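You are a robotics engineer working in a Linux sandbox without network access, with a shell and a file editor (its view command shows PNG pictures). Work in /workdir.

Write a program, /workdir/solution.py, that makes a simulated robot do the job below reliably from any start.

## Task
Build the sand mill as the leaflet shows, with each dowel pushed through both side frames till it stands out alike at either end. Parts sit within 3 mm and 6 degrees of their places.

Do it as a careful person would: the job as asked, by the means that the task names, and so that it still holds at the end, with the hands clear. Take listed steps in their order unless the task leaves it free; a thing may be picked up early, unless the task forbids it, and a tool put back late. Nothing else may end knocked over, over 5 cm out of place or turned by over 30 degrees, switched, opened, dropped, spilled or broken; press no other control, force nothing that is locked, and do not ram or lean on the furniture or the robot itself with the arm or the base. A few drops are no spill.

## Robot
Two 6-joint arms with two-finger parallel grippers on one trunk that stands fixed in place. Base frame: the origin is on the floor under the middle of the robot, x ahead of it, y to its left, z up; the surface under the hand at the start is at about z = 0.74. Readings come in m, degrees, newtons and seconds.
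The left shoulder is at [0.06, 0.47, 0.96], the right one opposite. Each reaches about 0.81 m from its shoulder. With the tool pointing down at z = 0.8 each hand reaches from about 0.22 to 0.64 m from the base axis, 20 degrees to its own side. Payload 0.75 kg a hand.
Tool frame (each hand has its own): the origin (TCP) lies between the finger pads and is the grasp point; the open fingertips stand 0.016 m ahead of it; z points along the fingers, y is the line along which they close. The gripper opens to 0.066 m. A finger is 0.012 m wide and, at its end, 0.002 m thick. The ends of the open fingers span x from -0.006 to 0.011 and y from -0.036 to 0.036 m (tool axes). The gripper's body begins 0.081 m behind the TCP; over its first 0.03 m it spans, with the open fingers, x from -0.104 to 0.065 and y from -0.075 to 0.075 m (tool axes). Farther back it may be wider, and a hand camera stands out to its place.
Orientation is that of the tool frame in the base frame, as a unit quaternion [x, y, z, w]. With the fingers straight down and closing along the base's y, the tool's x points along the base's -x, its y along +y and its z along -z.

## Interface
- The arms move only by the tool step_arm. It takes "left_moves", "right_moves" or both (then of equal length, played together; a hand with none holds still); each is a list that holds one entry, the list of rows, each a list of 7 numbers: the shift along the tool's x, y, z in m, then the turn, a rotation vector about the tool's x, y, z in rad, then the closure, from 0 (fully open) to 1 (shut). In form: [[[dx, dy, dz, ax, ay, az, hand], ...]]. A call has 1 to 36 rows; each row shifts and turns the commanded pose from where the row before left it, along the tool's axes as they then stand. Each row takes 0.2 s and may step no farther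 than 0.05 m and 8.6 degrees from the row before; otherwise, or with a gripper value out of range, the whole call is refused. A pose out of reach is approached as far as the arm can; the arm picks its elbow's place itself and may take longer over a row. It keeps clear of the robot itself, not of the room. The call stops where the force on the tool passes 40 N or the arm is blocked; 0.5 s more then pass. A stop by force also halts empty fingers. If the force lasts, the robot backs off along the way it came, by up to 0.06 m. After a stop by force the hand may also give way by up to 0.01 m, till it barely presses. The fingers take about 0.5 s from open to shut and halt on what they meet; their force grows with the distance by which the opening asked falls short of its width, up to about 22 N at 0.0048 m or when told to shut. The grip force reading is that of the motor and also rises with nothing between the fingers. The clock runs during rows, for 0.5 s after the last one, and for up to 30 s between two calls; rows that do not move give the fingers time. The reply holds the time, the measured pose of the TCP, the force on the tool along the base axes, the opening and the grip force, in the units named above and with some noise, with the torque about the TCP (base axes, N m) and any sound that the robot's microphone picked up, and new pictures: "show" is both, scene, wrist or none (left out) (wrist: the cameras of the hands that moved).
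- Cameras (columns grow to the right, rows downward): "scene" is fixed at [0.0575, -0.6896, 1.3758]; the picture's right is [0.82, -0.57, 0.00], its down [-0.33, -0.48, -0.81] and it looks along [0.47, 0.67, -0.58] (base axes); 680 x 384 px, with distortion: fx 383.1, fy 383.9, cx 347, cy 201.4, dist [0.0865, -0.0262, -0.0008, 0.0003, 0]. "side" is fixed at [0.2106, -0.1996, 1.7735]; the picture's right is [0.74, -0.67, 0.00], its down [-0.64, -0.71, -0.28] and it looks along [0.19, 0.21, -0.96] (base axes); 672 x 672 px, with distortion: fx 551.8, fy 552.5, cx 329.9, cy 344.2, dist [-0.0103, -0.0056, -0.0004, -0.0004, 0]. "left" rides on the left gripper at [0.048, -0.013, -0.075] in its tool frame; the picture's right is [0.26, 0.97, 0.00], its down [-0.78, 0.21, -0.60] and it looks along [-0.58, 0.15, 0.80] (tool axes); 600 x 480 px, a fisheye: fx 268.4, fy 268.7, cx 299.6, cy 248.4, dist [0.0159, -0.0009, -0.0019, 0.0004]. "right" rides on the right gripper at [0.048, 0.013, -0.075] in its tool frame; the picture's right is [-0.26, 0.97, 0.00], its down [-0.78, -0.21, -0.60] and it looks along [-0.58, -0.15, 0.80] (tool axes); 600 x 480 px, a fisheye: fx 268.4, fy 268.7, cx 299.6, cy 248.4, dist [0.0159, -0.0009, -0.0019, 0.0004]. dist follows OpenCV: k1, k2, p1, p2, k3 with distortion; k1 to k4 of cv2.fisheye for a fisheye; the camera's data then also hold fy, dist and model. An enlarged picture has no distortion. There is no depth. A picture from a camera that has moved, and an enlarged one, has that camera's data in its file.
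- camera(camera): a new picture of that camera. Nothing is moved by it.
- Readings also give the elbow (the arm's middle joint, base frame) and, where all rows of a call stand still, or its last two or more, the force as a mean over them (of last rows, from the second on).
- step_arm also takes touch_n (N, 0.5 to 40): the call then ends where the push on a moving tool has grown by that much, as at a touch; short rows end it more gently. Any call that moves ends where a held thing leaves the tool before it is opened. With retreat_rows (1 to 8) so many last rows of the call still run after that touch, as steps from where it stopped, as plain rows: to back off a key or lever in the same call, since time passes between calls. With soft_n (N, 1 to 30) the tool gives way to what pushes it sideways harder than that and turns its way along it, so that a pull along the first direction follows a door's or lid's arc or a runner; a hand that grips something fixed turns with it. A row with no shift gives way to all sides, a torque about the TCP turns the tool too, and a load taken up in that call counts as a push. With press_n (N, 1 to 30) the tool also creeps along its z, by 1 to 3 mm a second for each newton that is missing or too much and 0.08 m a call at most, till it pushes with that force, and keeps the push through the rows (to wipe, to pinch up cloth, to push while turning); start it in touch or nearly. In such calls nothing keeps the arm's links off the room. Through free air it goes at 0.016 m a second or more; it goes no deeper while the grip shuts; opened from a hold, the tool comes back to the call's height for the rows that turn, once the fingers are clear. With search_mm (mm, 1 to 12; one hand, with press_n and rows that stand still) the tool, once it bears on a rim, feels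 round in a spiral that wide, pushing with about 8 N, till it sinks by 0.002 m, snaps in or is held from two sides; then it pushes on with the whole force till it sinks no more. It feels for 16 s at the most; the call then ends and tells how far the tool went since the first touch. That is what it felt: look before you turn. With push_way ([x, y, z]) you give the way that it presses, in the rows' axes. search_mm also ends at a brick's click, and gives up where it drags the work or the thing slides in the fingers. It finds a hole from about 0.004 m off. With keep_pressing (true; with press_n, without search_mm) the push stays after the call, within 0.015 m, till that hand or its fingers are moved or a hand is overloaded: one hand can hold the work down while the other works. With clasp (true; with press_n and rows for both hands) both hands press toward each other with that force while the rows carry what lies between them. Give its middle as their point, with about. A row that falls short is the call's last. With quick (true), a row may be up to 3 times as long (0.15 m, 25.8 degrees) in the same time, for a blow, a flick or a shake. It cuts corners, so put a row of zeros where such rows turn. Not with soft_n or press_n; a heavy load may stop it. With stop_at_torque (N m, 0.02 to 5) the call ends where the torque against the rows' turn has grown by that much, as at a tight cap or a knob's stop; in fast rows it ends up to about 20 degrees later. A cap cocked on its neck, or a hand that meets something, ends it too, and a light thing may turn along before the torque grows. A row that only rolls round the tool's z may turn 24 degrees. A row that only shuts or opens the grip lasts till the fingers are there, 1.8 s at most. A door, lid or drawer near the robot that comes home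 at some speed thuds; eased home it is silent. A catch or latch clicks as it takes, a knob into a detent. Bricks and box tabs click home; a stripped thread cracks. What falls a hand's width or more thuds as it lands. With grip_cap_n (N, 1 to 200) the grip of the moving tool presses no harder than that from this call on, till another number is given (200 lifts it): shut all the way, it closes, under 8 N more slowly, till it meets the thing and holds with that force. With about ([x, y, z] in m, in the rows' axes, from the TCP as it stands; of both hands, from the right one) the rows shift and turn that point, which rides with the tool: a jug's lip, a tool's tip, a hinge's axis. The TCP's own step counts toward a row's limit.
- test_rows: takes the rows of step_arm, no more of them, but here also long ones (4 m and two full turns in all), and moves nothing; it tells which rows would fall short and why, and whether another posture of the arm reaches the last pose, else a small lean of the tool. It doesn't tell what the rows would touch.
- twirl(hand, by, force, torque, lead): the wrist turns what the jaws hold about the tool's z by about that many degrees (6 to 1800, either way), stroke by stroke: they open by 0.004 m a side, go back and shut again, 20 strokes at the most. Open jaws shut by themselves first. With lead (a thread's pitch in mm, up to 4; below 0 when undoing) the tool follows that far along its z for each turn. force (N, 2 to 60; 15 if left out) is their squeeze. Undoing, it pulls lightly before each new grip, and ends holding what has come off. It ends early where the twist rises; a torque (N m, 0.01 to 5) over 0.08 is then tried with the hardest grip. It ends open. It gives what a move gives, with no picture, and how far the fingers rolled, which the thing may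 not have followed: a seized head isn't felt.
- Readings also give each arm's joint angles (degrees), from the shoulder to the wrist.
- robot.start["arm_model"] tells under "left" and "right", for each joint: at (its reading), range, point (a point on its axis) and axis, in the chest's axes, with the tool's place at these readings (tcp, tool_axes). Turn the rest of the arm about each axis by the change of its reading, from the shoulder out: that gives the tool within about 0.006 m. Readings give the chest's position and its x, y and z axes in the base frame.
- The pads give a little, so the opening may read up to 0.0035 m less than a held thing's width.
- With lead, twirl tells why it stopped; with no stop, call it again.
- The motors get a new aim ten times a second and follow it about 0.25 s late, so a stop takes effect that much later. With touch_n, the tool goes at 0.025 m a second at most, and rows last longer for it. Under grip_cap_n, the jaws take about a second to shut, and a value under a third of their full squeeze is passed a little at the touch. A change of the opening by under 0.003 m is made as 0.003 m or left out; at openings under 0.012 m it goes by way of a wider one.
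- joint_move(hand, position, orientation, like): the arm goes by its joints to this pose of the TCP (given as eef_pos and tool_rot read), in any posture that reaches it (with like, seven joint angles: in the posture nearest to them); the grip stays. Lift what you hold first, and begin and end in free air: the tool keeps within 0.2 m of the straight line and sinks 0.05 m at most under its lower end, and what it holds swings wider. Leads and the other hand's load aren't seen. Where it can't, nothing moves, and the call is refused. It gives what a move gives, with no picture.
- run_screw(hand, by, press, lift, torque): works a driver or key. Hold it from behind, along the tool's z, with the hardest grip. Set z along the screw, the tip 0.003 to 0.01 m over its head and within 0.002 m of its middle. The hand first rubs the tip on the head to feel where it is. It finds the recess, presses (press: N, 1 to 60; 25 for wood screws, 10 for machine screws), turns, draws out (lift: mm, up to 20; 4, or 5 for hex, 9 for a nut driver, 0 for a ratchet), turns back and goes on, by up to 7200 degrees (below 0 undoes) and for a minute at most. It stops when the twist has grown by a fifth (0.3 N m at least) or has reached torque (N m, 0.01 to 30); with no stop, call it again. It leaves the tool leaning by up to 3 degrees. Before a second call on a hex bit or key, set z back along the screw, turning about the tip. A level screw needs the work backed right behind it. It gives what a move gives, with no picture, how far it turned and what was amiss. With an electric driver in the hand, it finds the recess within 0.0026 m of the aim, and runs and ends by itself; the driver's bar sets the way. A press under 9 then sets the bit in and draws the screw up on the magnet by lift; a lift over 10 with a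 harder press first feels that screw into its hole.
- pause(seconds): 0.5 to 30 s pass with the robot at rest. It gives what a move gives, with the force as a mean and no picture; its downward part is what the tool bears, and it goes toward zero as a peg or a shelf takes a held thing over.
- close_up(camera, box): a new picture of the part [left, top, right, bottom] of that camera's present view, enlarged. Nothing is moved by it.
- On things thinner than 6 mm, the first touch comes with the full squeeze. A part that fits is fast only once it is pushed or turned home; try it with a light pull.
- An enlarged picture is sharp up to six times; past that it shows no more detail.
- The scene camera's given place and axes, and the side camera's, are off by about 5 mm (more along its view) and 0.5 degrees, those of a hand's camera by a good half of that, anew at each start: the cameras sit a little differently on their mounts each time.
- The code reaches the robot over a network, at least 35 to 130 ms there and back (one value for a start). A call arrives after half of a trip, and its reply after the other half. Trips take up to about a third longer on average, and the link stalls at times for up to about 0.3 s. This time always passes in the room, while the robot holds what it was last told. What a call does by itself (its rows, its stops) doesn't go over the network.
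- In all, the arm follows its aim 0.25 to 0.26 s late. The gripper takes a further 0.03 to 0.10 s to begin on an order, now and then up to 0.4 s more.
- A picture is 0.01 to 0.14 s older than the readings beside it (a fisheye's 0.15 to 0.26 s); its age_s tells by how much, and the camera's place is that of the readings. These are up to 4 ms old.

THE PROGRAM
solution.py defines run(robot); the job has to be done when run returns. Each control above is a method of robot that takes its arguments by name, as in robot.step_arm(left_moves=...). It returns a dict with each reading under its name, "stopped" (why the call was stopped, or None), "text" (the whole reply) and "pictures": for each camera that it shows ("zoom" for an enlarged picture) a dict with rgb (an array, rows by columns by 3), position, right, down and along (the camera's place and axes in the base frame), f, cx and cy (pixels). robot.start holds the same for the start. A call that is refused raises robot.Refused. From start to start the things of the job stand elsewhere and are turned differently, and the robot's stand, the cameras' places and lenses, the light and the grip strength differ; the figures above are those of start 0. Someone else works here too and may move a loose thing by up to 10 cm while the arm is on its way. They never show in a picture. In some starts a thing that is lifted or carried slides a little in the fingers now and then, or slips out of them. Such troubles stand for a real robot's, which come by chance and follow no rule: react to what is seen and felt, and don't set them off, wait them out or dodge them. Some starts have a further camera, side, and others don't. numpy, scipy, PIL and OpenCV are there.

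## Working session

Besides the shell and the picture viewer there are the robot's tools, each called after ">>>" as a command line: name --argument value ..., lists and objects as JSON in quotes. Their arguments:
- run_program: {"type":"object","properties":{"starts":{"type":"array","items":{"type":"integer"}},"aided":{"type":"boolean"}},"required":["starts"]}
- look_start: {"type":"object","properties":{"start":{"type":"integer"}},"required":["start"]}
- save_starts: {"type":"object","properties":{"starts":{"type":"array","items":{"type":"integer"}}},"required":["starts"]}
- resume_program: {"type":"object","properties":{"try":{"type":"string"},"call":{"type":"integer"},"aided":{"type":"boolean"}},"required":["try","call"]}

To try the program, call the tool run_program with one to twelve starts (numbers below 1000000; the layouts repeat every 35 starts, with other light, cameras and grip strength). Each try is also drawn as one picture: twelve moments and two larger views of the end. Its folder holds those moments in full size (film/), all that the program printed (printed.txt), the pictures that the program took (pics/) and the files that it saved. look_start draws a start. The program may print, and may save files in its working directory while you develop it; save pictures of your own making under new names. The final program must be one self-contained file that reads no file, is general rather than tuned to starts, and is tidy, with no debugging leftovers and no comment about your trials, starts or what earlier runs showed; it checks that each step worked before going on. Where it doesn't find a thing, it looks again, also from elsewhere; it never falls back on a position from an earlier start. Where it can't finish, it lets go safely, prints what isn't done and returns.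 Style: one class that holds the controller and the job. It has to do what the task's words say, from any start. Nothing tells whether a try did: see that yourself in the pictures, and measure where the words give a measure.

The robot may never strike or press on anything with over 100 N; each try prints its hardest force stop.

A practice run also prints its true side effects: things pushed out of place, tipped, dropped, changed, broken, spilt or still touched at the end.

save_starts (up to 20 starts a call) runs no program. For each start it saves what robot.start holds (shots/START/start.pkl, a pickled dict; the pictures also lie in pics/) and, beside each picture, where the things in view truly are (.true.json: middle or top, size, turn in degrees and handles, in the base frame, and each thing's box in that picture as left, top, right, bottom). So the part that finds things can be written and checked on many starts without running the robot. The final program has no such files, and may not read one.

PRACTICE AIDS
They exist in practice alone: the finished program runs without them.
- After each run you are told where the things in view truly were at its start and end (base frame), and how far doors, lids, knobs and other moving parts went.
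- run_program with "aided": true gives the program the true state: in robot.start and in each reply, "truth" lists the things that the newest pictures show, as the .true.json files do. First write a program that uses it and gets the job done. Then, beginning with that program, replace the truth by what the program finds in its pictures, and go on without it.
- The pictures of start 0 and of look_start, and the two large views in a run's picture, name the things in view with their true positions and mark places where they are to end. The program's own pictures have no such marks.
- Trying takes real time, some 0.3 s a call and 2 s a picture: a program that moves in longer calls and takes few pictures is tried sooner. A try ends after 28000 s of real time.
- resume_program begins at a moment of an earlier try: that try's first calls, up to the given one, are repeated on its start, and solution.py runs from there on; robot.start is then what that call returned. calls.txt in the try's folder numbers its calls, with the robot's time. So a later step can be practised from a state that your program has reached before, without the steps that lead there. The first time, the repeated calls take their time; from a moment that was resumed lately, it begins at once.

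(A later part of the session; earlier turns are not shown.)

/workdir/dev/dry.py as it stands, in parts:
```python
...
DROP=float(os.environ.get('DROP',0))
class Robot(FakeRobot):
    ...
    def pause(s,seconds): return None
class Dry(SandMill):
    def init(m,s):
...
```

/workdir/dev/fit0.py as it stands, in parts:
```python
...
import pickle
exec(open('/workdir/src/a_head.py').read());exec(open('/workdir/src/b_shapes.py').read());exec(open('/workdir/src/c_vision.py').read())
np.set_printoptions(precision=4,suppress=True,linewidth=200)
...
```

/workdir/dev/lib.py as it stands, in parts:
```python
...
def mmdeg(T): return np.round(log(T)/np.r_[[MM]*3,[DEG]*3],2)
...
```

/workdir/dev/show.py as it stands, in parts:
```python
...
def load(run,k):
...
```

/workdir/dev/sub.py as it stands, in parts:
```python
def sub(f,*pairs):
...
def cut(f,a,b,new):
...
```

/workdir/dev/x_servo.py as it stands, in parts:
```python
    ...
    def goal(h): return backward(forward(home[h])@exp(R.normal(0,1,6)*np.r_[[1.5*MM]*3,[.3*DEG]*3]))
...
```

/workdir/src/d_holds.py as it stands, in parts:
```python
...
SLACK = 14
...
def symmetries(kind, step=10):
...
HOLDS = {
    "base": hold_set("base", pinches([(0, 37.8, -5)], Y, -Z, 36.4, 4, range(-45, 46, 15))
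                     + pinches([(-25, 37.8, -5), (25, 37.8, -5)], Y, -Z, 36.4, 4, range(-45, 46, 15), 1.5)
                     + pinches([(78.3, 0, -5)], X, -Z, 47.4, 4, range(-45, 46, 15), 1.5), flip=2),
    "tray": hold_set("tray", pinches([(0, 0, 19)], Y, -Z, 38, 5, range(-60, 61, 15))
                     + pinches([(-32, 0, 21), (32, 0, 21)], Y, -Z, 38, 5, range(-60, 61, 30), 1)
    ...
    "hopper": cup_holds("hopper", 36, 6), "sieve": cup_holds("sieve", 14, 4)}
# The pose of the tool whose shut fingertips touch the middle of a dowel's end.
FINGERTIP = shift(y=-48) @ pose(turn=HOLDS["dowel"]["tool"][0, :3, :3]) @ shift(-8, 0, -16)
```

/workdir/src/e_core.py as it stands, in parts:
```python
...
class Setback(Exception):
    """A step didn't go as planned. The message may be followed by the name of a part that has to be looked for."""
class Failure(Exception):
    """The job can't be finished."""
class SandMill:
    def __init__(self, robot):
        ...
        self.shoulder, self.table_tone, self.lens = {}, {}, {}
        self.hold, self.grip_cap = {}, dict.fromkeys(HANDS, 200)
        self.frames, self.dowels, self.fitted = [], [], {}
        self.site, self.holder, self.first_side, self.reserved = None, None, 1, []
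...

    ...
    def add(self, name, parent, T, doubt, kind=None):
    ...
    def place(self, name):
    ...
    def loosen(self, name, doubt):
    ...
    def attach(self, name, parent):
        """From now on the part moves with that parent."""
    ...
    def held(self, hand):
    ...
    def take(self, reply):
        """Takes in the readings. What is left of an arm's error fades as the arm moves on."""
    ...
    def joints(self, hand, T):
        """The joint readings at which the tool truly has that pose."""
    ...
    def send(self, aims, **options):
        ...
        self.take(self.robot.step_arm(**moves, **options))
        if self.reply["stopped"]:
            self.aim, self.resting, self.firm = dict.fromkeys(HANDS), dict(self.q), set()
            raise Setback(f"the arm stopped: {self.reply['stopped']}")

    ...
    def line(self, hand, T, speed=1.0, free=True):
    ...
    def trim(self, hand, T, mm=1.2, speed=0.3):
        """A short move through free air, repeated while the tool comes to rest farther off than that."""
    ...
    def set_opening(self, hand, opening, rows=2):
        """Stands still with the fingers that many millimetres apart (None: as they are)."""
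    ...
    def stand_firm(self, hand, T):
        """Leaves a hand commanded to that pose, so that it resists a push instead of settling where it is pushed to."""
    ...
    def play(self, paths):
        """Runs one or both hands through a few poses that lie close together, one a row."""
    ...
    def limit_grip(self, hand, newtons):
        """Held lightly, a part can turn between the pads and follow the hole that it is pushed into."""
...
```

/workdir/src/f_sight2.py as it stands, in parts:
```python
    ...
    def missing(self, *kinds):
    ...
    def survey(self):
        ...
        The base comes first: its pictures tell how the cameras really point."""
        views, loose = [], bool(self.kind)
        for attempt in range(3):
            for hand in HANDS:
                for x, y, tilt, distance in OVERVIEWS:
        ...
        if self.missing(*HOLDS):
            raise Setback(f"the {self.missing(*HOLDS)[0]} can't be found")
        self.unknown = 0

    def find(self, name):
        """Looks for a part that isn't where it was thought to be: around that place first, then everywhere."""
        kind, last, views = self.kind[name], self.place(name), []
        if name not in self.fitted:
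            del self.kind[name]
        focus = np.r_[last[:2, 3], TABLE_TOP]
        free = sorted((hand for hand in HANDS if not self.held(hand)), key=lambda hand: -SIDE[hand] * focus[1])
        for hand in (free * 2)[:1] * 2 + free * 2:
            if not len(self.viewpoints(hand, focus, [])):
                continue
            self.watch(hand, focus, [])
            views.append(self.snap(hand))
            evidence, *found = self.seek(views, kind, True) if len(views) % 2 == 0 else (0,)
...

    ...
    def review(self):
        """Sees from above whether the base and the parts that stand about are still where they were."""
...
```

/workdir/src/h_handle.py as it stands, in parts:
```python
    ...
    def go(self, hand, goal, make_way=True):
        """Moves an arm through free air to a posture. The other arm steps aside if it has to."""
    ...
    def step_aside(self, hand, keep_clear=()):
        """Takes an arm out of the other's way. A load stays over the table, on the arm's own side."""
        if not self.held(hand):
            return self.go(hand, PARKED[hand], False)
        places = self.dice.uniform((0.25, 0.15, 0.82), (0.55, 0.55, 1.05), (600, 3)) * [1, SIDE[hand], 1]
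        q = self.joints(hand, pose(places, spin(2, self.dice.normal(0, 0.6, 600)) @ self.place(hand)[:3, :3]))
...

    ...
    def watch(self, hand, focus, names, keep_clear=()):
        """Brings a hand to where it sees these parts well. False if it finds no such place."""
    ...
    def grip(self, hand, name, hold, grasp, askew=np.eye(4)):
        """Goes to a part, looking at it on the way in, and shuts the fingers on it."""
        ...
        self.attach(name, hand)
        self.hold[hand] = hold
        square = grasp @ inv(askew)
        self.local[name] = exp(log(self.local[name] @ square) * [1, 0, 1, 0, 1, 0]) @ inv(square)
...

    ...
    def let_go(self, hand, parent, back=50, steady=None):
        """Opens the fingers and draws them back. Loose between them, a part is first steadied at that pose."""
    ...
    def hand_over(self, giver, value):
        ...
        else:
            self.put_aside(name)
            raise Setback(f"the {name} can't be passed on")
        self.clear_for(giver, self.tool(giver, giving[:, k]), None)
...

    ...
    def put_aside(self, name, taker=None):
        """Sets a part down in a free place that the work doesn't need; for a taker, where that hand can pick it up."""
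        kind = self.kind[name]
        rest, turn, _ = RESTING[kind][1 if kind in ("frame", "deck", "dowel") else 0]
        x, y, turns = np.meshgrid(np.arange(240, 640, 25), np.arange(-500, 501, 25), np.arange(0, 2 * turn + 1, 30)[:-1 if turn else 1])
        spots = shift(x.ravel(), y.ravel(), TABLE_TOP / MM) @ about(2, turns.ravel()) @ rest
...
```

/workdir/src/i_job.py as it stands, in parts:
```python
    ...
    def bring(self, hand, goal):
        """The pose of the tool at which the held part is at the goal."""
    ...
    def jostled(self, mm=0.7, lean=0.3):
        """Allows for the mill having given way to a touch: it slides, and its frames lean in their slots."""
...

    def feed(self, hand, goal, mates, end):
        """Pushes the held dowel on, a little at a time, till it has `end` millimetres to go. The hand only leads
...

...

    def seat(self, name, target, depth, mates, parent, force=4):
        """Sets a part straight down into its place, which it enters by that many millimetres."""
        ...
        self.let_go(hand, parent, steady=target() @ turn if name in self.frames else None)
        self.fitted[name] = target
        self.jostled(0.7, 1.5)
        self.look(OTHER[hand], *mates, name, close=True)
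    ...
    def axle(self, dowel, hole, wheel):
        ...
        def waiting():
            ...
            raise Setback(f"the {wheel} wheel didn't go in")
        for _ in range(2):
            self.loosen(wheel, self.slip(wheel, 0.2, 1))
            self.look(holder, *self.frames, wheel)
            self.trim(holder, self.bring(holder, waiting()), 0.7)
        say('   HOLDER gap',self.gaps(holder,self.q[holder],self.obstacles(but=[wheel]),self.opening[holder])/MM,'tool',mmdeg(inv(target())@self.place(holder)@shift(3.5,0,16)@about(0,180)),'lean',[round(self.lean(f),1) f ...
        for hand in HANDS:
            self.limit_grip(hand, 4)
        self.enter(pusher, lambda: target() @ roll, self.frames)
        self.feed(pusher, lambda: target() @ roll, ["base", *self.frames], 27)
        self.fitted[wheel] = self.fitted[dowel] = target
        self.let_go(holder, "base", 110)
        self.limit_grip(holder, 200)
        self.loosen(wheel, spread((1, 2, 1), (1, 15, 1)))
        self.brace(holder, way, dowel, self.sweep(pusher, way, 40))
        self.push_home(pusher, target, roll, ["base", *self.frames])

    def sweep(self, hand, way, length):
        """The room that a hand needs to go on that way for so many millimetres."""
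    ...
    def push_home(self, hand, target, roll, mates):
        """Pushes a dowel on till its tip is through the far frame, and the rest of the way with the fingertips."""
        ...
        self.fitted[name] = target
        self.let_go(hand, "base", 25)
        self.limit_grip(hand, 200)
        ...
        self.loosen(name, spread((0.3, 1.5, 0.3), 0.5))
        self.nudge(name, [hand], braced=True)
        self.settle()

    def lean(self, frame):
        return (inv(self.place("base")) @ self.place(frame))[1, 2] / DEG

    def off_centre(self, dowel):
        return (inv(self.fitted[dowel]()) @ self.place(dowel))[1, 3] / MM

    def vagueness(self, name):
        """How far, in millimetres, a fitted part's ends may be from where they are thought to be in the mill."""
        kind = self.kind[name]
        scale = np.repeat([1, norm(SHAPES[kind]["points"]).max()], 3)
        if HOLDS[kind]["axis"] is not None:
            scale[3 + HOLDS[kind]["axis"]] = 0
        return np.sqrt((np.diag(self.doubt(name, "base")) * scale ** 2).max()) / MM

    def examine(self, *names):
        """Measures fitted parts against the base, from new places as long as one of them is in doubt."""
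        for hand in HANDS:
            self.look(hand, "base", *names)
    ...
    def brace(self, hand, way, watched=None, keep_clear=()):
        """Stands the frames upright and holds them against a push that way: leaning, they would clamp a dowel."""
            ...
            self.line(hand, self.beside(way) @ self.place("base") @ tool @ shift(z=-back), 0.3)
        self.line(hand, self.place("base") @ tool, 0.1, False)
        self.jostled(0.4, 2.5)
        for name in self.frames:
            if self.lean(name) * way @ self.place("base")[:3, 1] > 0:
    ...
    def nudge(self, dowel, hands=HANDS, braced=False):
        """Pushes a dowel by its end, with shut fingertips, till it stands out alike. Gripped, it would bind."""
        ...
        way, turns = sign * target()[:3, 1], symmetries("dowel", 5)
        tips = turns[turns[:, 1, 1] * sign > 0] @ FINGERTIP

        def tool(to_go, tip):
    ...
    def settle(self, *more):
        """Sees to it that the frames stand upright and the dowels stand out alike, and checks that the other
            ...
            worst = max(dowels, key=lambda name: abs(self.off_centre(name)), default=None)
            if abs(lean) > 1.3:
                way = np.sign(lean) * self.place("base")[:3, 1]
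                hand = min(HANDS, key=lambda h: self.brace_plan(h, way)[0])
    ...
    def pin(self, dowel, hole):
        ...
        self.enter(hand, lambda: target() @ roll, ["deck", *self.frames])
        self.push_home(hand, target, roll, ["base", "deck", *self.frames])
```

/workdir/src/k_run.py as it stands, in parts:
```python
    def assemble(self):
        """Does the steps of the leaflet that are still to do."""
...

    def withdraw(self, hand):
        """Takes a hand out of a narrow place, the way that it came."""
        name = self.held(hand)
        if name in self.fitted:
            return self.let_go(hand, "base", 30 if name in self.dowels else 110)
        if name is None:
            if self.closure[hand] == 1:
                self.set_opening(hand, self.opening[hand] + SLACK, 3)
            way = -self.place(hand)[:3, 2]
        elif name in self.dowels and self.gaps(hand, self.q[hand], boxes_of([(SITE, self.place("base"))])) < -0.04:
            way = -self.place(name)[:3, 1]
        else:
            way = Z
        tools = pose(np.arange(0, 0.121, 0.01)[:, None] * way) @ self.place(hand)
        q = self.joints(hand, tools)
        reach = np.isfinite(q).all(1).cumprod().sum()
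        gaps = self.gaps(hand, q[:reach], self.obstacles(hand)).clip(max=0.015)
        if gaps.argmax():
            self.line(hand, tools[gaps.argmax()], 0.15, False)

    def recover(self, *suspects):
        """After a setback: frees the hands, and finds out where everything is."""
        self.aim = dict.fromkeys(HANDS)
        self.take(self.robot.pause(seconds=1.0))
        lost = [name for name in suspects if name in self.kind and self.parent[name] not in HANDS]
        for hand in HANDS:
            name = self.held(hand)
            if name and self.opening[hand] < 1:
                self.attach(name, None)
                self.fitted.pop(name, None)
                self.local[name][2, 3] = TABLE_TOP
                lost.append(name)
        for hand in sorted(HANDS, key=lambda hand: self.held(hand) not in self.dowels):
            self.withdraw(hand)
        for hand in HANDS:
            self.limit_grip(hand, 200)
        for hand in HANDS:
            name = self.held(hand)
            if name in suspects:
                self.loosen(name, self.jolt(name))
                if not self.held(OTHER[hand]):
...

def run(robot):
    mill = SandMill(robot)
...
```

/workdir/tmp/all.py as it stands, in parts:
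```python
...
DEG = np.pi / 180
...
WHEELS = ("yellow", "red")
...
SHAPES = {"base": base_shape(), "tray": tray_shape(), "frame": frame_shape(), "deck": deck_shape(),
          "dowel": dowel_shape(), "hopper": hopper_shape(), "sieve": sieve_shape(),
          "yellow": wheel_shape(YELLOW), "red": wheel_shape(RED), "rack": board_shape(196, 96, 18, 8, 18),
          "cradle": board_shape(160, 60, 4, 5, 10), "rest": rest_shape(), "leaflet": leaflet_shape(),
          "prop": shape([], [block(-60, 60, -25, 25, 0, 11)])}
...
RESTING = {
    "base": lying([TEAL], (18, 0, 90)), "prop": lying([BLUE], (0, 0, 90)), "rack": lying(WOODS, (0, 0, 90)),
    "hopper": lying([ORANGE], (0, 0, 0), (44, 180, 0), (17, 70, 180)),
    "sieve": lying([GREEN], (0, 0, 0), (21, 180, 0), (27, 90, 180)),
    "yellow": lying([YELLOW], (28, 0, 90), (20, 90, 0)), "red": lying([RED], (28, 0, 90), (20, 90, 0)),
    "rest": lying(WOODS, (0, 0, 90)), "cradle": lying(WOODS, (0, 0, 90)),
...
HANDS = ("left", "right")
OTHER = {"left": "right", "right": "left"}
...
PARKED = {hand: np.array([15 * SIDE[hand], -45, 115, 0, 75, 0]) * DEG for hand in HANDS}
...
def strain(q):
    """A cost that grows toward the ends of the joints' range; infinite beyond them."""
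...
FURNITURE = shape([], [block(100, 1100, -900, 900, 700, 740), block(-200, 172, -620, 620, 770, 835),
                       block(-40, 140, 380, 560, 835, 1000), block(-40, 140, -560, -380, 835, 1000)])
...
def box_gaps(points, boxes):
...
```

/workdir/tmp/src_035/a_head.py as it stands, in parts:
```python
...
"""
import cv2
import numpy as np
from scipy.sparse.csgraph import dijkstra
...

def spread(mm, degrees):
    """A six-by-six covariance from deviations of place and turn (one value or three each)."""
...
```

```bash
cd /workdir && cat > tmp/e.py <<'EOF'
exec(open('/workdir/dev/sub.py').read())
f='src/i_job.py'
cut(f,'    def feed(','    def seat(','''    def near_lean(self, way):
        """How many degrees the frame that a push that way meets first leans with it."""
        near = min(self.frames, key=lambda name: self.place(name)[:3, 3] @ way)
        return self.lean(near) * np.sign(way @ self.place("base")[:3, 1])

    def back_up(self, hand, goal, reach, centre):
        """Holds a wheel firm with its hub against the nearer frame, that many millimetres off the middle: leaning
        with the push, the frame would clamp the dowel. It is centred a little high, since the frames lift easily."""
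        wheel, way = self.held(hand), goal[:3, 1]
        for _ in range(3):
            rest = (goal - self.place(wheel))[:3, 3] + 0.6 * MM * Z
            aside = (rest - rest @ way * way) * centre
            along = (self.place("base") - self.place(wheel))[:3, 3] @ way - reach * MM
            tool = pose(aside + along * way) @ self.place(hand)
            if norm(aside) < 0.9 * MM and abs(along) < 0.8 * MM:
                break
            self.line(hand, tool, 0.12, False)
        self.stand_firm(hand, tool)
        say('   backed',reach,np.round((inv(goal)@self.place(wheel))[:3,3]/MM,1))

    def feed(self, hand, goal, mates, end):
        """Pushes the held dowel on, a little at a time, till it has `end` millimetres to go. The hand only leads
        the dowel's rear end. Where it gets no farther, it circles as it goes, and so does a wheel in the other hand."""
        name, other, way = self.held(hand), OTHER[hand], goal()[:3, 1]
        wheel, turn = self.held(other), (inv(goal()) @ self.place(hand))[:3, :3]

        def to_go():
            return (goal() - self.place(name))[:3, 3] @ way / MM

        stalls, sag, reach = 0, np.zeros(3), HUB_REACH
        while to_go() > end:
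            if stalls > 7:
                raise Setback(f"the {name} doesn't go through")
            before, radius = to_go(), (0, 1.2, 1.8, 2.4)[stalls % 4]
            hold = shift(y=-40) @ pose(turn=turn) @ pose(-apply(self.local[name], -0.04 * Y))
            if stalls:
                self.line(hand, goal() @ shift(y=-max(self.near_lean(way), 0) - 1 - to_go()) @ pose(-sag) @ hold, 0.12, False)
            if wheel:
                reach = np.clip(reach + 0.5 * (self.near_lean(way) + 0.5), 1.5, 5)
                self.back_up(other, goal(), reach, before > 60 or stalls > 0)
            for _ in range(3):
                if to_go() < end - 1:
                    break
                if radius:
                    share = np.linspace(0, 1, 9)[1:]
                    x, z = radius * np.array([np.sin(7 * share), np.cos(7 * share)])
                    paths = {hand: goal() @ shift(x, 4 * share - to_go(), z) @ pose(-sag) @ hold}
                    if wheel and stalls > 1:
                        paths[other] = shift(z=2 * x * (1 - share)) @ self.place(other)
                    self.play(paths)
                else:
                    self.line(hand, goal() @ shift(y=3.5 - to_go()) @ pose(-sag) @ hold, 0.12, False)
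                    rear = apply(inv(goal()) @ self.place(name), -0.04 * Y)
                    sag = np.clip(sag + 0.3 * rear * [1, 0, 1], -2 * MM, 2 * MM)
                say('   feed r%.1f'%radius,mmdeg(inv(goal())@self.place(name)@shift(y=-40))+[0,40,0,0,0,0],self.reply[hand+'_ft_force'],self.reply[other+'_ft_force'])
            self.jostled(0.7, 1.2)
            self.loosen(name, self.slip(name, 0.5, 2))
            for eye in (other, hand):
                self.look(eye, *mates, name)
            say('   FED',mmdeg(inv(goal())@self.place(name)),wheel and np.round((inv(goal())@self.place(wheel))[:3,3]/MM,1),'lean %.1f'%self.near_lean(way),[round(self.lean(f),1) for f in self.frames],'base',mmdeg(self.place('base'))[[0,1,5]])
            stalls = stalls + 1 if to_go() > before - 3 else 0
            if to_go() < 58:
                self.fitted.update(dict.fromkeys(filter(None, (wheel, name)), goal))

''')
sub(f,'''        for _ in range(2):
            self.loosen(wheel, self.slip(wheel, 0.2, 1))
            self.look(holder, *self.frames, wheel)
            self.trim(holder, self.bring(holder, waiting()), 0.7)
''','''        for _ in range(2):
            self.loosen(wheel, self.slip(wheel, 0.2, 1))
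            self.look(holder, *self.frames, wheel)
            self.back_up(holder, target() @ roll, HUB_REACH, True)
''','''        for hand in HANDS:
            self.limit_grip(hand, 4)
''','''        self.limit_grip(pusher, 4)
''','''        self.fitted[wheel] = self.fitted[dowel] = target
        self.let_go(holder, "base", 110)
        self.limit_grip(holder, 200)
''','''        self.let_go(holder, "base", 110)
''','''        self.fitted[name] = target
        self.let_go(hand, "base", 25)''','''        self.let_go(hand, "base", 25)''',
'''        self.nudge(name, [hand], braced=True)
        self.settle()
''','''        self.nudge(name, [hand], braced=True)

    def resume(self, dowel):
        """Takes hold again of a dowel that is only part of the way in, and pushes it home."""
        target = self.fitted[dowel]
        turns = symmetries("dowel", 5)
        turns = turns[turns[:, 1, 1] * self.off_centre(dowel) < 0]
        way, tools = (target() @ turns[0])[:3, 1], target() @ turns @ HOLDS["dowel"]["tool"][0]
        costs = {hand: self.efforts(hand, tools, 10, 0, self.obstacles(but=[dowel]), abs(self.off_centre(dowel)) * MM * way)
                 for hand in HANDS}
        hand = min(HANDS, key=lambda h: costs[h].min())
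        if np.isinf(costs[hand].min()):
            raise Setback(f"the end of the {dowel} is out of reach")
        roll = turns[costs[hand].argmin()]
        turn = turns[np.argmax(np.einsum("ij,kij->k", inv(target() @ roll)[:3, :3] @ self.place(dowel)[:3, :3],
                                         np.swapaxes(turns[:, :3, :3], 1, 2)))]
        self.grip(hand, dowel, 0, turn @ HOLDS["dowel"]["tool"][0])
        self.brace(OTHER[hand], way, dowel, self.sweep(hand, way, abs(self.off_centre(dowel))))
        self.push_home(hand, target, roll, ["base", *self.frames])
''',
'''        self.push_home(pusher, target, roll, ["base", *self.frames])
''','''        self.push_home(pusher, target, roll, ["base", *self.frames])
        self.settle()
''',
'''        self.push_home(hand, target, roll, ["base", "deck", *self.frames])
''','''        self.push_home(hand, target, roll, ["base", "deck", *self.frames])
        self.settle()
''',
'''        tips = turns[turns[:, 1, 1] * sign > 0] @ FINGERTIP
''','''        tips = (turns[turns[:, 1, 1] * sign > 0, None] @ FINGERTIPS).reshape(-1, 4, 4)
''',
'''            if abs(lean) > 1.3:
''','''            if worst and abs(self.off_centre(worst)) > 18:
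                self.resume(worst)
            elif abs(lean) > 1.3:
''',
'''        self.line(hand, self.place("base") @ tool, 0.1, False)
''','''        self.line(hand, self.place("base") @ tool, 0.1, False)
        self.stand_firm(hand, self.place("base") @ tool)
''')
sub('src/d_holds.py','''# The pose of the tool whose shut fingertips touch the middle of a dowel's end.
FINGERTIP = shift(y=-48) @ pose(turn=HOLDS["dowel"]["tool"][0, :3, :3]) @ shift(-8, 0, -16)
''','''# The poses of the tool whose shut fingertips touch the middle of a dowel's end.
FINGERTIPS = shift(y=-48) @ pose(turn=HOLDS["dowel"]["tool"][0, :3, :3]) @ about(1, [0, -20, -10, 10]) @ shift(-8, 0, -16)
HUB_REACH = 2.5
''')

f='src/h_handle.py'
sub(f,'''        if not self.held(hand):
            return self.go(hand, PARKED[hand], False)
''','''        if hand in self.firm:
            return
        if not self.held(hand):
            return self.go(hand, PARKED[hand], False)
''','''            self.put_aside(name)
            raise Setback(f"the {name} can't be passed on")''','''            raise Setback(f"the {name} can't be passed on")''',
'''        rest, turn, _ = RESTING[kind][1 if kind in ("frame", "deck", "dowel") else 0]
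''','''        rest, turn, _ = RESTING[kind][kind in ("frame", "deck", "dowel")]
''')
open(f,'a').write('''
    def lay_down(self, hand):
        """Lets go of a load just above a free part of the table, whichever way it lies in the fingers."""
        name, count = self.held(hand), 3000
        tools = pointing(*self.dice.uniform((-180, 0, -180), (180, 90, 180), (count, 3)).T)
        points = apply(tools @ self.local[name], SHAPES[self.kind[name]]["points"])
        places = np.c_[self.dice.uniform((0.25, -0.5), (0.6, 0.5), (count, 2)), TABLE_TOP + 6 * MM - points[..., 2].min(1)]
        tools = pose(places) @ tools
        q = self.joints(hand, shift(z=[[0], [40]]) @ tools)
        some = np.flatnonzero(np.isfinite(strain(q)).all(0))
        gap = box_gaps(points[some] + places[some, None], boxes_of(self.things([name]) + self.reserved)).min(1)
        cost = strain(q[0, some]) + self.load_risk(hand, q[0, some]) + 20 * places[some, 2] - 60 * gap
        cost[self.gaps(hand, q[0, some], self.obstacles(hand, [name]), self.opening[hand] + SLACK) < 8 * MM] += 100
        self.go(hand, q[1, some[cost.argmin()]])
        self.line(hand, tools[some[cost.argmin()]], 0.2, False)
        self.let_go(hand, None)
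''')

f='src/f_sight2.py'
sub(f,'''        views, loose = [], bool(self.kind)
''','''        views, loose = [], bool(self.kind)
        self.empty_hands()
''','''            raise Setback(f"the {self.missing(*HOLDS)[0]} can't be found")''','''            raise Failure(f"the {self.missing(*HOLDS)[0]} can't be found")''',
'''            if not len(self.viewpoints(hand, focus, [])):
                continue
            self.watch(hand, focus, [])
''','''            if not self.watch(hand, focus, []):
                continue
''')

f='src/k_run.py'
cut(f,'    def withdraw(','def run(robot)','''    def withdraw(self, hand):
        """Takes a hand out of a narrow place, the way that it came."""
        name = self.held(hand)
        if name in self.fitted:
            return self.let_go(hand, "base", 30 if name in self.dowels else 110)
        if name is None:
            if self.closure[hand] == 1:
                self.set_opening(hand, self.opening[hand] + SLACK, 3)
            way = -self.place(hand)[:3, 2]
        elif name in self.dowels and self.gaps(hand, self.q[hand], boxes_of([(SITE, self.place("base"))])) < -0.04:
            way = -self.place(name)[:3, 1]
        else:
            way = Z
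        tools = pose(np.arange(0, 0.121, 0.01)[:, None] * way) @ self.place(hand)
        q = self.joints(hand, tools)
        reach = np.isfinite(q).all(1).cumprod().sum()
        gaps = self.gaps(hand, q[:reach], self.obstacles(hand)).clip(max=0.015)
        if gaps.argmax():
            self.line(hand, tools[gaps.argmax()], 0.15, False)

    def empty_hands(self):
        """Sets down what the hands hold: properly if that can be done, else just as it is."""
        for hand in HANDS:
            name = self.held(hand)
            try:
                if name:
                    self.put_aside(name, self.holder if name in WHEELS else None)
            except Setback:
                if self.dropped(hand) or self.parent[name] not in HANDS:
                    raise
                self.lay_down(self.parent[name])
                self.lost.add(name)

    def dropped(self, hand):
        """Whether the part that a hand should hold is gone."""
        if not self.held(hand):
            return False
        return self.opening[hand] < self.gripped[hand] - 4 or (self.opening[hand] < 1 and "left the tool" in str(self.stop))

    def recover(self, suspects, again):
        """After a setback: frees the hands, and finds out where everything is."""
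        self.aim, self.firm = dict.fromkeys(HANDS), set()
        self.take(self.robot.pause(seconds=1.0))
        self.lost.update(name for name in suspects if name in self.kind and self.parent[name] not in HANDS)
        for hand in filter(self.dropped, HANDS):
            name = self.held(hand)
            self.attach(name, "base" if name in self.fitted else None)
            self.loosen(name, self.jolt(name))
            if name not in self.fitted:
                self.local[name][2, 3] = TABLE_TOP
                self.lost.add(name)
        for hand in HANDS:
            self.limit_grip(hand, 200)
        for hand in sorted(HANDS, key=lambda hand: self.held(hand) not in self.dowels):
            self.withdraw(hand)
        for hand in HANDS:
            name = self.held(hand)
            if name in suspects:
                self.loosen(name, self.jolt(name))
                if not self.held(OTHER[hand]) and self.watch(OTHER[hand], self.place(name)[:3, 3], [name]):
                    self.look(OTHER[hand], name)
                again |= self.look(hand, name)[0] is False
        if self.fitted:
            self.jostled(2, 2)
        self.find_lost()
        if again or any(self.held(hand) in (*WHEELS, *self.dowels) for hand in HANDS):
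            self.empty_hands()
            self.find_lost()
        if not self.missing(*HOLDS) and not any(map(self.held, HANDS)):
            self.review()
            self.settle()

    def find_lost(self):
        while self.lost:
            name = min(self.lost)
            self.find(name)
            self.lost.discard(name)

    def build(self):
        """Builds the mill, and takes the work up again after setbacks. True if it is done."""
        setbacks = []
        while sum(done == len(self.fitted) for done, _ in setbacks) < 8 and len(setbacks) < 25:
            try:
                if setbacks:
                    self.recover(setbacks[-1][1][1:], setbacks.count(setbacks[-1]) > 1)
                self.assemble()
                return True
            except (Setback, self.robot.Refused) as error:
                print("Setback:", error.args[0])
                say('SETBACK',error.args,[f.name for f in traceback.extract_tb(error.__traceback__)][1:])
                setbacks.append((len(self.fitted), error.args))
            except Failure as error:
                print("Giving up:", error)
                break
        return False

    def finish(self):
        """Sets down what the hands still hold, and takes them out of the way."""
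        for step in (*(partial(self.withdraw, hand) for hand in HANDS), self.empty_hands,
                     *(partial(self.step_aside, hand) for hand in HANDS)):
            try:
                step()
            except (Setback, self.robot.Refused) as error:
                print("While clearing away:", error.args[0])


''')
sub('src/a_head.py','import cv2\n','from functools import partial\n\nimport cv2\n')
sub('src/e_core.py','''        self.hold, self.grip_cap = {}, dict.fromkeys(HANDS, 200)
''','''        self.hold, self.gripped, self.grip_cap = {}, {}, dict.fromkeys(HANDS, 200)
        self.lost, self.stop = set(), None
''','''        if self.reply["stopped"]:
''','''        self.stop = self.reply["stopped"]
        if self.stop:
''','''f"the arm stopped: {self.reply['stopped']}"''','''f"the arm {self.stop}"''')
sub('src/h_handle.py','''        self.hold[hand] = hold
''','''        self.hold[hand], self.gripped[hand] = hold, self.opening[hand]
''')
sub('src/f_sight2.py','''        kind, last, views = self.kind[name], self.place(name), []
        if name not in self.fitted:
            del self.kind[name]
''','''        kind, last, views = name.split()[0], self.place(name), []
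        if name not in self.fitted:
            self.kind.pop(name, None)
''')
EOF
python3 tmp/e.py; grep -h "grip$\|-> .* grip" runs/035_start73/log.txt | cut -c1-150 | head -30
```

```text
[28 56s]    -> right tcp [451.05  21.25 795.77] open 39.1 F [4.7, 3.5, 0.1] grip 31.5
[47 93s]    -> left tcp [561.61 274.44 861.58] open 5.6 F [1.5, 0.1, 0.4] grip 30.6
[69 127s]    -> left tcp [349.89 -47.36 863.32] open 5.3 F [2.3, -4.5, -0.7] grip 31.2
[90 159s]    -> left tcp [614.37 342.2  880.37] open 5.0 F [2.4, 0.4, -1.1] grip 31.0
[134 225s]    -> left tcp [286.17 -97.23 900.19] open 5.3 F [-0.6, 4.8, -1.8] grip 30.7
[155 253s]    -> right tcp [ 284.57 -214.07  766.28] open 8.7 F [0.3, 0.1, -0.2] grip 30.8
[169 275s]    -> left tcp [ 349.72  -52.33 1058.67] open 8.4 F [0.3, -1.7, -0.3] grip 30.8
[182 292s]    -> right tcp [ 567.91 -162.77  800.19] open 39.1 F [-0.2, -0.1, 0.1] grip 31.1
[211 335s]    -> left tcp [388.41  65.45 811.83] open 9.3 F [0.6, 0.0, 0.4] grip 5.3
[213 337s]    -> right tcp [388.93 -73.86 844.12] open 39.7 F [2.4, 3.1, 0.0] grip 5.4
[255 374s]    -> right tcp [389.16 -76.66 957.76] open 54.9 F [-0.9, -2.2, -2.2] grip 0.1
[274 394s]    -> left tcp [387.38   6.28 827.16] open 24.5 F [-0.3, 0.5, 0.1] grip 0.1
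[306 427s]    -> right tcp [ 295.68 -256.95  765.6 ] open 8.7 F [-0.9, 0.6, 0.3] grip 30.8
[322 454s]    -> left tcp [ 266.71  -61.42 1015.47] open 8.4 F [0.2, -0.8, -0.9] grip 31.3
[335 472s]    -> right tcp [ 563.73 -106.67  797.75] open 39.1 F [1.6, 1.1, 0.1] grip 30.9
[364 515s]    -> left tcp [339.44  63.87 853.52] open 9.3 F [0.2, 0.0, -0.6] grip 5.6
[366 517s]    -> right tcp [340.03 -73.15 884.33] open 39.7 F [-0.9, -1.1, -1.4] grip 5.3
[408 555s]    -> right tcp [340.11 -74.39 999.2 ] open 54.9 F [0.0, -0.2, -0.9] grip 0.0
[439 598s]    -> left tcp [337.05   0.99 868.67] open 24.5 F [-0.3, 0.1, -0.2] grip 0.1
[469 635s]    -> right tcp [ 525.71 -311.68  764.96] open 53.3 F [-0.3, 0.5, 0.3] grip 31.1
[492 666s]    -> right tcp [367.42 -75.31 916.9 ] open 53.3 F [-0.2, 0.1, -0.8] grip 31.3
[513 689s]    -> right tcp [ 307.18 -300.18  764.98] open 8.7 F [-1.6, -0.4, 0.0] grip 30.6
[528 716s]    -> left tcp [ 310.17    2.7  1005.75] open 8.7 F [0.2, 0.9, 0.1] grip 31.3
[544 744s]    -> left tcp [438.92  74.77 912.72] open 9.3 F [0.0, -0.2, -0.1] grip 5.5
[598 792s]    -> left tcp [439.94   5.4  928.05] open 24.5 F [1.2, -2.1, 0.2] grip 0.1
[626 822s]    -> right tcp [ 318.41 -342.76  765.72] open 8.7 F [0.1, 0.6, -0.5] grip 30.9
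[641 850s]    -> left tcp [ 252.01  -15.16 1084.63] open 8.7 F [0.9, -2.1, -0.2] grip 31.1
[656 878s]    -> left tcp [290.76  77.27 914.2 ] open 9.3 F [-0.1, -0.8, -1.2] grip 5.4
[704 919s]    -> left tcp [289.8    5.95 928.83] open 24.5 F [-0.5, -0.5, -0.9] grip 0.1
[775 998s]    -> left tcp [362.93 423.59 785.8 ] open 52.1 F [1.8, -1.4, 0.2] grip 30.5
```

```bash
cd /workdir && cat > tmp/e.py <<'EOF'
exec(open('/workdir/dev/sub.py').read())
cut('src/i_job.py','        turn = turns[np.argmax(np.einsum','        self.grip(hand, dowel, 0','''        turn = nearest(symmetries("dowel", 5), inv(self.place(dowel)) @ target() @ roll)
''')
sub('src/a_head.py','''def spread(''','''def nearest(turns, T):
    """The one of these turns that is most like the pose's."""
    return turns[np.einsum("kij,ij->k", turns[:, :3, :3], T[:3, :3]).argmax()]


def spread(''')
cut('src/k_run.py','''        if not self.held(hand):
            return False
        return self.opening''','''
    def recover''','''        return bool(self.held(hand)) and self.opening[hand] < min(self.gripped[hand] / 3, 2)
''')
sub('src/e_core.py','''        self.lost, self.stop = set(), None
''','''        self.lost = set()
''','''        self.stop = self.reply["stopped"]
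        if self.stop:
''','''        if self.reply["stopped"]:
''','''f"the arm {self.stop}"''','''f"the arm {self.reply['stopped']}"''')
EOF
python3 tmp/e.py; export OMP_NUM_THREADS=1 OPENBLAS_NUM_THREADS=1; (python3 dev/dry.py > tmp/dry.txt 2>&1 &) ; sleep 570; cat tmp/dry.txt
```

```text
0 ok r [355   0   0] t1090 laden826 risk1264 cpu43 BASE >do91 !!the end of the dowel 1 is out of reach@5 >do131 >do227 !!the end of the dowel 3 is out of reach@9 >do117
1 False l [ 370  105 -165] t1599 laden930 risk1250 cpu160 aside:tray aside:yellow BASE !!the left arm finds no way@0 aside:tray >do77 !!the end of the dowel 1 is out of reach@5 >do78 !!the end of the dowel 2 is out of reach@7 >do136 !!the right hand can't steady the frames@8 aside:dowel 3 !!the right hand can't steady the frames@8 aside:dowel 3 !!the right hand can't steady the frames@8 aside:dowel 3 !!the right hand can't steady the frames@8 aside:dowel 3 !!the right hand can't steady the frames@8 aside:dowel 3 !!the right hand can't steady the frames@8 aside:dowel 3 !!the right hand can't steady the frames@8 aside:dowel 3 !!the right hand can't steady the frames@8 aside:dowel 3
2 False l [445  75   0] t1292 laden722 risk492 cpu81 BASE >do117 !!the end of the dowel 1 is out of reach@5 aside:red >do97 !!the right arm finds no way@5 aside:red aside:dowel 2 !!the right arm finds no way@5 aside:red aside:dowel 2 !!the right arm finds no way@5 aside:red aside:dowel 2 !!the right arm finds no way@5 aside:red aside:dowel 2 !!the right arm finds no way@5 aside:red aside:dowel 2 !!the right arm finds no way@5 aside:red aside:dowel 2 !!the right arm finds no way@5 aside:red aside:dowel 2
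3 ok r [363 -75 179] t986 laden811 risk1158 cpu47 aside:yellow frame 2#14 frame 1#28 >do121 >do110 >do109 >do159
4 ok r [355 -30   0] t1085 laden833 risk1214 cpu48 aside:tray aside:hopper aside:red BASE >do146 >do135 >do173 >do175
5 False l [400 135 180] t688 laden359 risk386 cpu27 aside:sieve aside:yellow BASE >do87 !!the end of the dowel 1 is out of reach@5 !!the right hand can't steady the frames@5
6 ok r [355 -15   0] t1210 laden869 risk1245 cpu44 aside:red BASE >do178 !!the end of the dowel 1 is out of reach@5 >do164 !!the end of the dowel 2 is out of reach@7 >do148 !!the end of the dowel 3 is out of reach@9 >do123
7 False l [370  45  15] t1575 laden954 risk1352 cpu95 BASE >do167 !!the end of the dowel 1 is out of reach@5 aside:red !!the end of the dowel 2 is out of reach@7 >de90 >do121 !!the end of the dowel 3 is out of reach@9 >do163 !!the right hand can't steady the frames@9 aside:dowel 4 !!the right hand can't steady the frames@9 aside:dowel 4 !!the right hand can't steady the frames@9 aside:dowel 4 !!the right hand can't steady the frames@9 aside:dowel 4 !!the right hand can't steady the frames@9 aside:dowel 4 !!the right hand can't steady the frames@9 aside:dowel 4 !!the right hand can't steady the frames@9 aside:dowel 4
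8 ok r [355 -30   0] t1151 laden832 risk1265 cpu44 BASE >do95 !!the end of the dowel 1 is out of reach@5 >do148 >do136 !!the end of the dowel 3 is out of reach@9 >do152 !!the end of the dowel 4 is out of reach@10
9 False r [385 -60 -15] t1305 laden881 risk836 cpu109 aside:tray BASE frame 1#8 >do140 >do171 >do186 !!the left arm finds no way@8 aside:dowel 3 >do93 >do122 !!the left arm finds no way@8 aside:dowel 3 >do167 >do157 !!the left arm finds no way@8 aside:dowel 3 !!the left arm finds no way@8 aside:dowel 3 !!the left arm finds no way@8 aside:dowel 3 !!the left arm finds no way@8 aside:dowel 3 !!the left arm finds no way@8 aside:dowel 3 >do167 >do158 !!the left arm finds no way@8 aside:dowel 3
10 ok r [ 340 -135  165] t1088 laden871 risk1171 cpu68 aside:tray aside:yellow BASE tray#43 !!the left arm finds no way@0 frame 2#16 frame 1#16 >do133 >do135 >do65 >do88
11 False l [430 180 180] t2510 laden1820 risk1129 cpu181 aside:hopper aside:yellow BASE >do104 !!the right arm finds no way@3 aside:yellow aside:dowel 1 >do67 >do126 !!the right arm finds no way@3 aside:yellow aside:dowel 1 !!the right arm finds no way@3 aside:yellow aside:dowel 1 !!the right arm finds no way@3 aside:yellow aside:dowel 1 !!the right arm finds no way@3 aside:yellow aside:dowel 1 >do90 >do72 aside:red >do85 >de92 >do111 !!the right hand can't steady the frames@8 aside:dowel 3 >do161 >do95 >do91 !!the right hand can't steady the frames@8 aside:dowel 3 >do185 >do89 >do76 !!the right hand can't steady the frames@8 aside:dowel 3 >do130 >do87 >do89 !!the right hand can't steady the frames@8 aside:dowel 3 >do86 >do100 >do113 !!the right hand can't steady the frames@8 aside:dowel 3 >do174 >do77 >do94 !!the right hand can't steady the frames@8 aside:dowel 3 >do142 >do91 >do81 !!the right hand can't steady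 the frames@8 aside:dowel 3 >do121 >do61 >do78 !!the right hand can't steady the frames@8 aside:dowel 3 >do142 >do84
12 False l [ 400  105 -165] t1483 laden885 risk1163 cpu94 aside:yellow BASE >do89 !!the end of the dowel 1 is out of reach@5 aside:red >do76 !!the end of the dowel 2 is out of reach@7 >do126 !!the right hand can't steady the frames@8 aside:dowel 3 !!the right hand can't steady the frames@8 aside:dowel 3 !!the right hand can't steady the frames@8 aside:dowel 3 !!the right hand can't steady the frames@8 aside:dowel 3 !!the right hand can't steady the frames@8 aside:dowel 3 !!the right hand can't steady the frames@8 aside:dowel 3 !!the right hand can't steady the frames@8 aside:dowel 3 !!the right hand can't steady the frames@8 aside:dowel 3
```

```bash
cd /workdir; pgrep -f dry.py | wc -l
python3 - <<'EOF'
import re
for l in open('/workdir/tmp/dry.txt').read().splitlines()[13:]:
    head=l.split(' cpu')[0];errs=re.findall(r'!!(.*?@\d+)',l)
    print(head,'|',list(dict.fromkeys(e.replace('the ','') for e in errs)))
EOF
```

```text
0
13 False l [ 370  105 -165] t1475 laden863 risk1192 | ['end of dowel 2 is out of reach@7', "right hand can't steady frames@8"]
14 False l [385  60  15] t1635 laden999 risk1375 | ['end of dowel 1 is out of reach@5', 'end of dowel 2 is out of reach@7', "right hand can't steady frames@9"]
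15 ok r [ 325   30 -165] t1071 laden820 risk1209 | ['a straight move leads out of reach@7']
16 False r [325 -45 165] t1175 laden726 risk997 | ['end of dowel 1 is out of reach@5', 'end of dowel 2 is out of reach@7', 'end of dowel 3 is out of reach@9', "left hand can't steady frames@9"]
17 ok l [355  30   0] t1237 laden883 risk1235 | ['end of dowel 1 is out of reach@5', 'end of dowel 2 is out of reach@7', 'end of dowel 3 is out of reach@9']
18 ok r [355  15 180] t1154 laden856 risk1232 | ['a straight move leads out of reach@7', 'end of dowel 4 is out of reach@10']
19 ok r [325 -45 165] t1083 laden834 risk1153 | ['end of dowel 1 is out of reach@5']
20 ok r [400 -75 165] t1046 laden830 risk1196 | []
21 False l [355 105 180] t1325 laden783 risk507 | ['end of dowel 1 is out of reach@5', 'right arm finds no way@5']
22 ok r [325   0   0] t1135 laden892 risk1201 | ['end of dowel 2 is out of reach@7']
23 ok l [355  15   0] t1245 laden929 risk1339 | ['end of dowel 2 is out of reach@7', 'end of dowel 3 is out of reach@9']
24 False l [385  60  15] t1625 laden979 risk1315 | ['end of dowel 1 is out of reach@5', 'end of dowel 2 is out of reach@7', 'end of dowel 3 is out of reach@9', "right hand can't steady frames@9"]
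25 ok l [ 370  105 -150] t1185 laden852 risk1168 | ['end of dowel 1 is out of reach@5', 'end of dowel 2 is out of reach@7', 'end of dowel 3 is out of reach@9']
26 False r [295 -60 165] t1147 laden713 risk992 | ['end of dowel 1 is out of reach@5', 'end of dowel 2 is out of reach@7', 'end of dowel 3 is out of reach@9', "left hand can't steady frames@9"]
27 ok r [340 -15   0] t989 laden820 risk1162 | []
28 ok r [340   0 -15] t1173 laden907 risk1271 | ['end of dowel 1 is out of reach@5', 'end of dowel 2 is out of reach@7']
29 False l [415 105 180] t685 laden384 risk408 | ['end of dowel 1 is out of reach@5', "right hand can't steady frames@5"]
30 ok r [355   0   0] t1155 laden880 risk1247 | ['end of dowel 1 is out of reach@5', 'end of dowel 2 is out of reach@7']
31 False l [430 150 180] t1174 laden564 risk264 | ['right arm finds no way@3']
32 ok r [409 -62 -18] t1071 laden832 risk1257 | ['left arm finds no way@2', 'end of dowel 1 is out of reach@5', 'end of dowel 2 is out of reach@7']
33 False l [445 135 -45] t673 laden385 risk397 | ['end of dowel 1 is out of reach@5', "right hand can't steady frames@5"]
34 False l [445 135 180] t1430 laden816 risk497 | ['right arm finds no way@5']
```

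```bash
cd /workdir && cat > dev/dbg.py <<'EOF'
import sys
__name__='dbg';exec(open('/workdir/dev/dry.py').read())
def until(s,pattern):
    """runs the dry job till a setback whose text has the pattern; gives the mill and the locals of each frame by function name"""
    m=Dry(Robot(pickle.load(open(f'/workdir/shots/{s%35}/start.pkl','rb'))));m.init(s);last=None
    for _ in range(10):
        try:
            if last: m.recover(last.args[1:],False)
            m.assemble();return m,None
        except Setback as e:
            last=e
            if pattern in e.args[0]:
                L={f.f_code.co_name:dict(f.f_locals) for f,_ in traceback.walk_tb(e.__traceback__)};print(s,e.args[0],list(L)[2:]);return m,L
def who(m,h,q,opening=None):
    out={n:round(float(m.gaps(h,q,boxes_of([(SHAPES[m.kind[n]],m.place(n))]),opening)/MM)) for n in m.kind if n!=m.held(h)}
    out['furn']=round(float(m.gaps(h,q,boxes_of([(FURNITURE,np.eye(4))]),opening)/MM));out['arm']=round(float(m.gaps(h,q,boxes_of(m.arm_shapes(OTHER[h])),opening)/MM))
    return {k:v for k,v in out.items() if v<22}
EOF
cat > tmp/g1.py <<'EOF'
exec(open('/workdir/dev/dbg.py').read())
m,L=until(0,'out of reach');l=L['nudge'];h=l['hand'];T=l['tool'](0,l['tips'])
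print(h,l['left'](),m.q[h]/DEG)
q=m.joints(h,T);k=np.argsort(np.nan_to_num(np.abs(q-m.q[h]).max(1),nan=9))[:4]
for i in k:
    for nm,P in(('at',T[i]),('b60',T[i]@shift(z=-60)),('away',pose(backing(T[i],(l['left']()+15)*MM*l['way']))@T[i])):
        qq=m.joints(h,P);print(i%4,nm,qq/DEG,strain(qq),who(m,h,qq,0))
EOF
cat > tmp/g2.py <<'EOF'
exec(open('/workdir/dev/dbg.py').read())
for s in (31,2):
    m,L=until(s,'no way');l=L['go'];h=l['hand'];print(m.q[h]/DEG,who(m,h,m.q[h]),l['goal']/DEG,who(m,h,l['goal']),mmdeg(m.tool(h,l['goal'])))
EOF
export OMP_NUM_THREADS=1 OPENBLAS_NUM_THREADS=1; python3 tmp/g1.py > tmp/o1.txt 2>&1 & python3 tmp/g2.py; wait; cat tmp/o1.txt
```

```text
31 the right arm finds no way ['axle', 'go']
0 the end of the dowel 1 is out of reach ['axle', 'push_home', 'nudge']
left 10.99999999999939 [-37.2  34.2 108.3 -96.   42.2 -46.2]
0 at [-73.2   nan   nan   nan   nan   nan] inf {}
0 b60 [-76.5   nan   nan   nan   nan   nan] inf {}
0 away [-73.8   nan   nan   nan   nan   nan] inf {}
1 at [-76.5   nan   nan   nan   nan   nan] inf {}
1 b60 [-80.9   nan   nan   nan   nan   nan] inf {}
1 away [-77.  nan  nan  nan  nan  nan] inf {}
2 at [-75.  nan  nan  nan  nan  nan] inf {}
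2 b60 [-78.8   nan   nan   nan   nan   nan] inf {}
2 away [-75.5   nan   nan   nan   nan   nan] inf {}
3 at [-71.2   nan   nan   nan   nan   nan] inf {}
3 b60 [-74.  nan  nan  nan  nan  nan] inf {}
3 away [-71.8   nan   nan   nan   nan   nan] inf {}
numpy/linalg/_linalg.py:2431: RuntimeWarning: invalid value encountered in det
  r = _umath_linalg.det(a, signature=signature)
Traceback (most recent call last):
  File "/workdir/tmp/g2.py", line 3, in <module>
    m,L=until(s,'no way');l=L['go'];h=l['hand'];print(m.q[h]/DEG,who(m,h,m.q[h]),l['goal']/DEG,who(m,h,l['goal']),mmdeg(m.tool(h,l['goal'])))
                                                                                                                  ~~~~~^^^^^^^^^^^^^^^^^^^^^
  File "<string>", line 8, in mmdeg
  File "/workdir/tmp/all.py", line 66, in log
    return np.concatenate([T[..., :3, 3], Rotation.from_matrix(T[..., :3, :3]).as_rotvec()], -1)
                                          ~~~~~~~~~~~~~~~~~~~~^^^^^^^^^^^^^^^^
  File "scipy/spatial/transform/_rotation.pyx", line 1159, in scipy.spatial.transform._rotation.Rotation.from_matrix
numpy.linalg.LinAlgError: SVD did not converge
```

```bash
cd /workdir && cat > tmp/g1.py <<'EOF'
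exec(open('/workdir/dev/dbg.py').read())
m,L=until(0,'out of reach');l=L['nudge'];h=l['hand'];T=l['tool'](0,l['tips'])
print(l['sign'],l['way'],m.off_centre('dowel 1'),mmdeg(m.place('dowel 1')),mmdeg(l['target']()),mmdeg(m.place(h)),mmdeg(T[0]))
print('\n'.join(x[:150] for x in LINES if 'FED' in x or 'ENTER' in x or 'lined' in x))
EOF
export OMP_NUM_THREADS=1 OPENBLAS_NUM_THREADS=1; python3 tmp/g1.py 2>&1 | tail -22
```

```text
0 the end of the dowel 1 is out of reach ['axle', 'push_home', 'nudge']
1.0 [ 0.  1. -0.] -10.99999999999939 [ 379.  -11.  812.   -0. -105.    0.] [ 379.   -0.  812.   -0. -105.    0.] [379.   60.3 827.9  92.8 -92.8  50.4] [377.1 -65.8 811.5  16.9  98.9 106.9]
   lined up 5.815852873680766e-14 (np.float64(5.815852873680766e-14), np.float64(18.000000000000128))
   lined up 1.674345178061761e-13 (np.float64(1.674345178061761e-13), np.float64(17.000000000000124))
   lined up 9.020562075079397e-14 (np.float64(9.020562075079397e-14), np.float64(16.999999999999904))
   lined up 5.5619465775679635e-14 (np.float64(5.5619465775679635e-14), np.float64(62.00000000000006))
   lined up 1.629571422859469e-13 (np.float64(1.629571422859469e-13), np.float64(81.00000000000001))
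   ENTERED (np.float64(7.178774534967043e-14), np.float64(70.5))
   FED [  0. -60.   0.   0.   0.  -0.] [ 0.6 -2.5 -0.2] lean 0.0 [np.float64(0.0), np.float64(0.0)] base [355.  -0.   0.]
   FED [  0.  -49.5  -0.   -0.    0.   -0. ] [ 0.6 -2.5 -0.2] lean 0.0 [np.float64(0.0), np.float64(0.0)] base [355.  -0.   0.]
   FED [  0. -39.   0.  -0.   0.  -0.] [ 0.6 -2.5 -0.2] lean 0.0 [np.float64(0.0), np.float64(0.0)] base [355.  -0.   0.]
   FED [  0.  -28.5   0.   -0.    0.   -0. ] [ 0.6 -3.5 -0.2] lean 0.0 [np.float64(0.0), np.float64(0.0)] base [355.  -0.   0.]
   FED [ -0. -25.   0.   0.   0.  -0.] [ 0.6 -3.5 -0.2] lean 0.0 [np.float64(0.0), np.float64(0.0)] base [355.  -0.   0.]
   FED [  0.  -14.5   0.    0.    0.   -0. ] None lean 0.0 [np.float64(0.0), np.float64(0.0)] base [355.  -0.   0.]
   FED [ -0. -11.   0.  -0.   0.  -0.] None lean 0.0 [np.float64(0.0), np.float64(0.0)] base [355.  -0.   0.]
```

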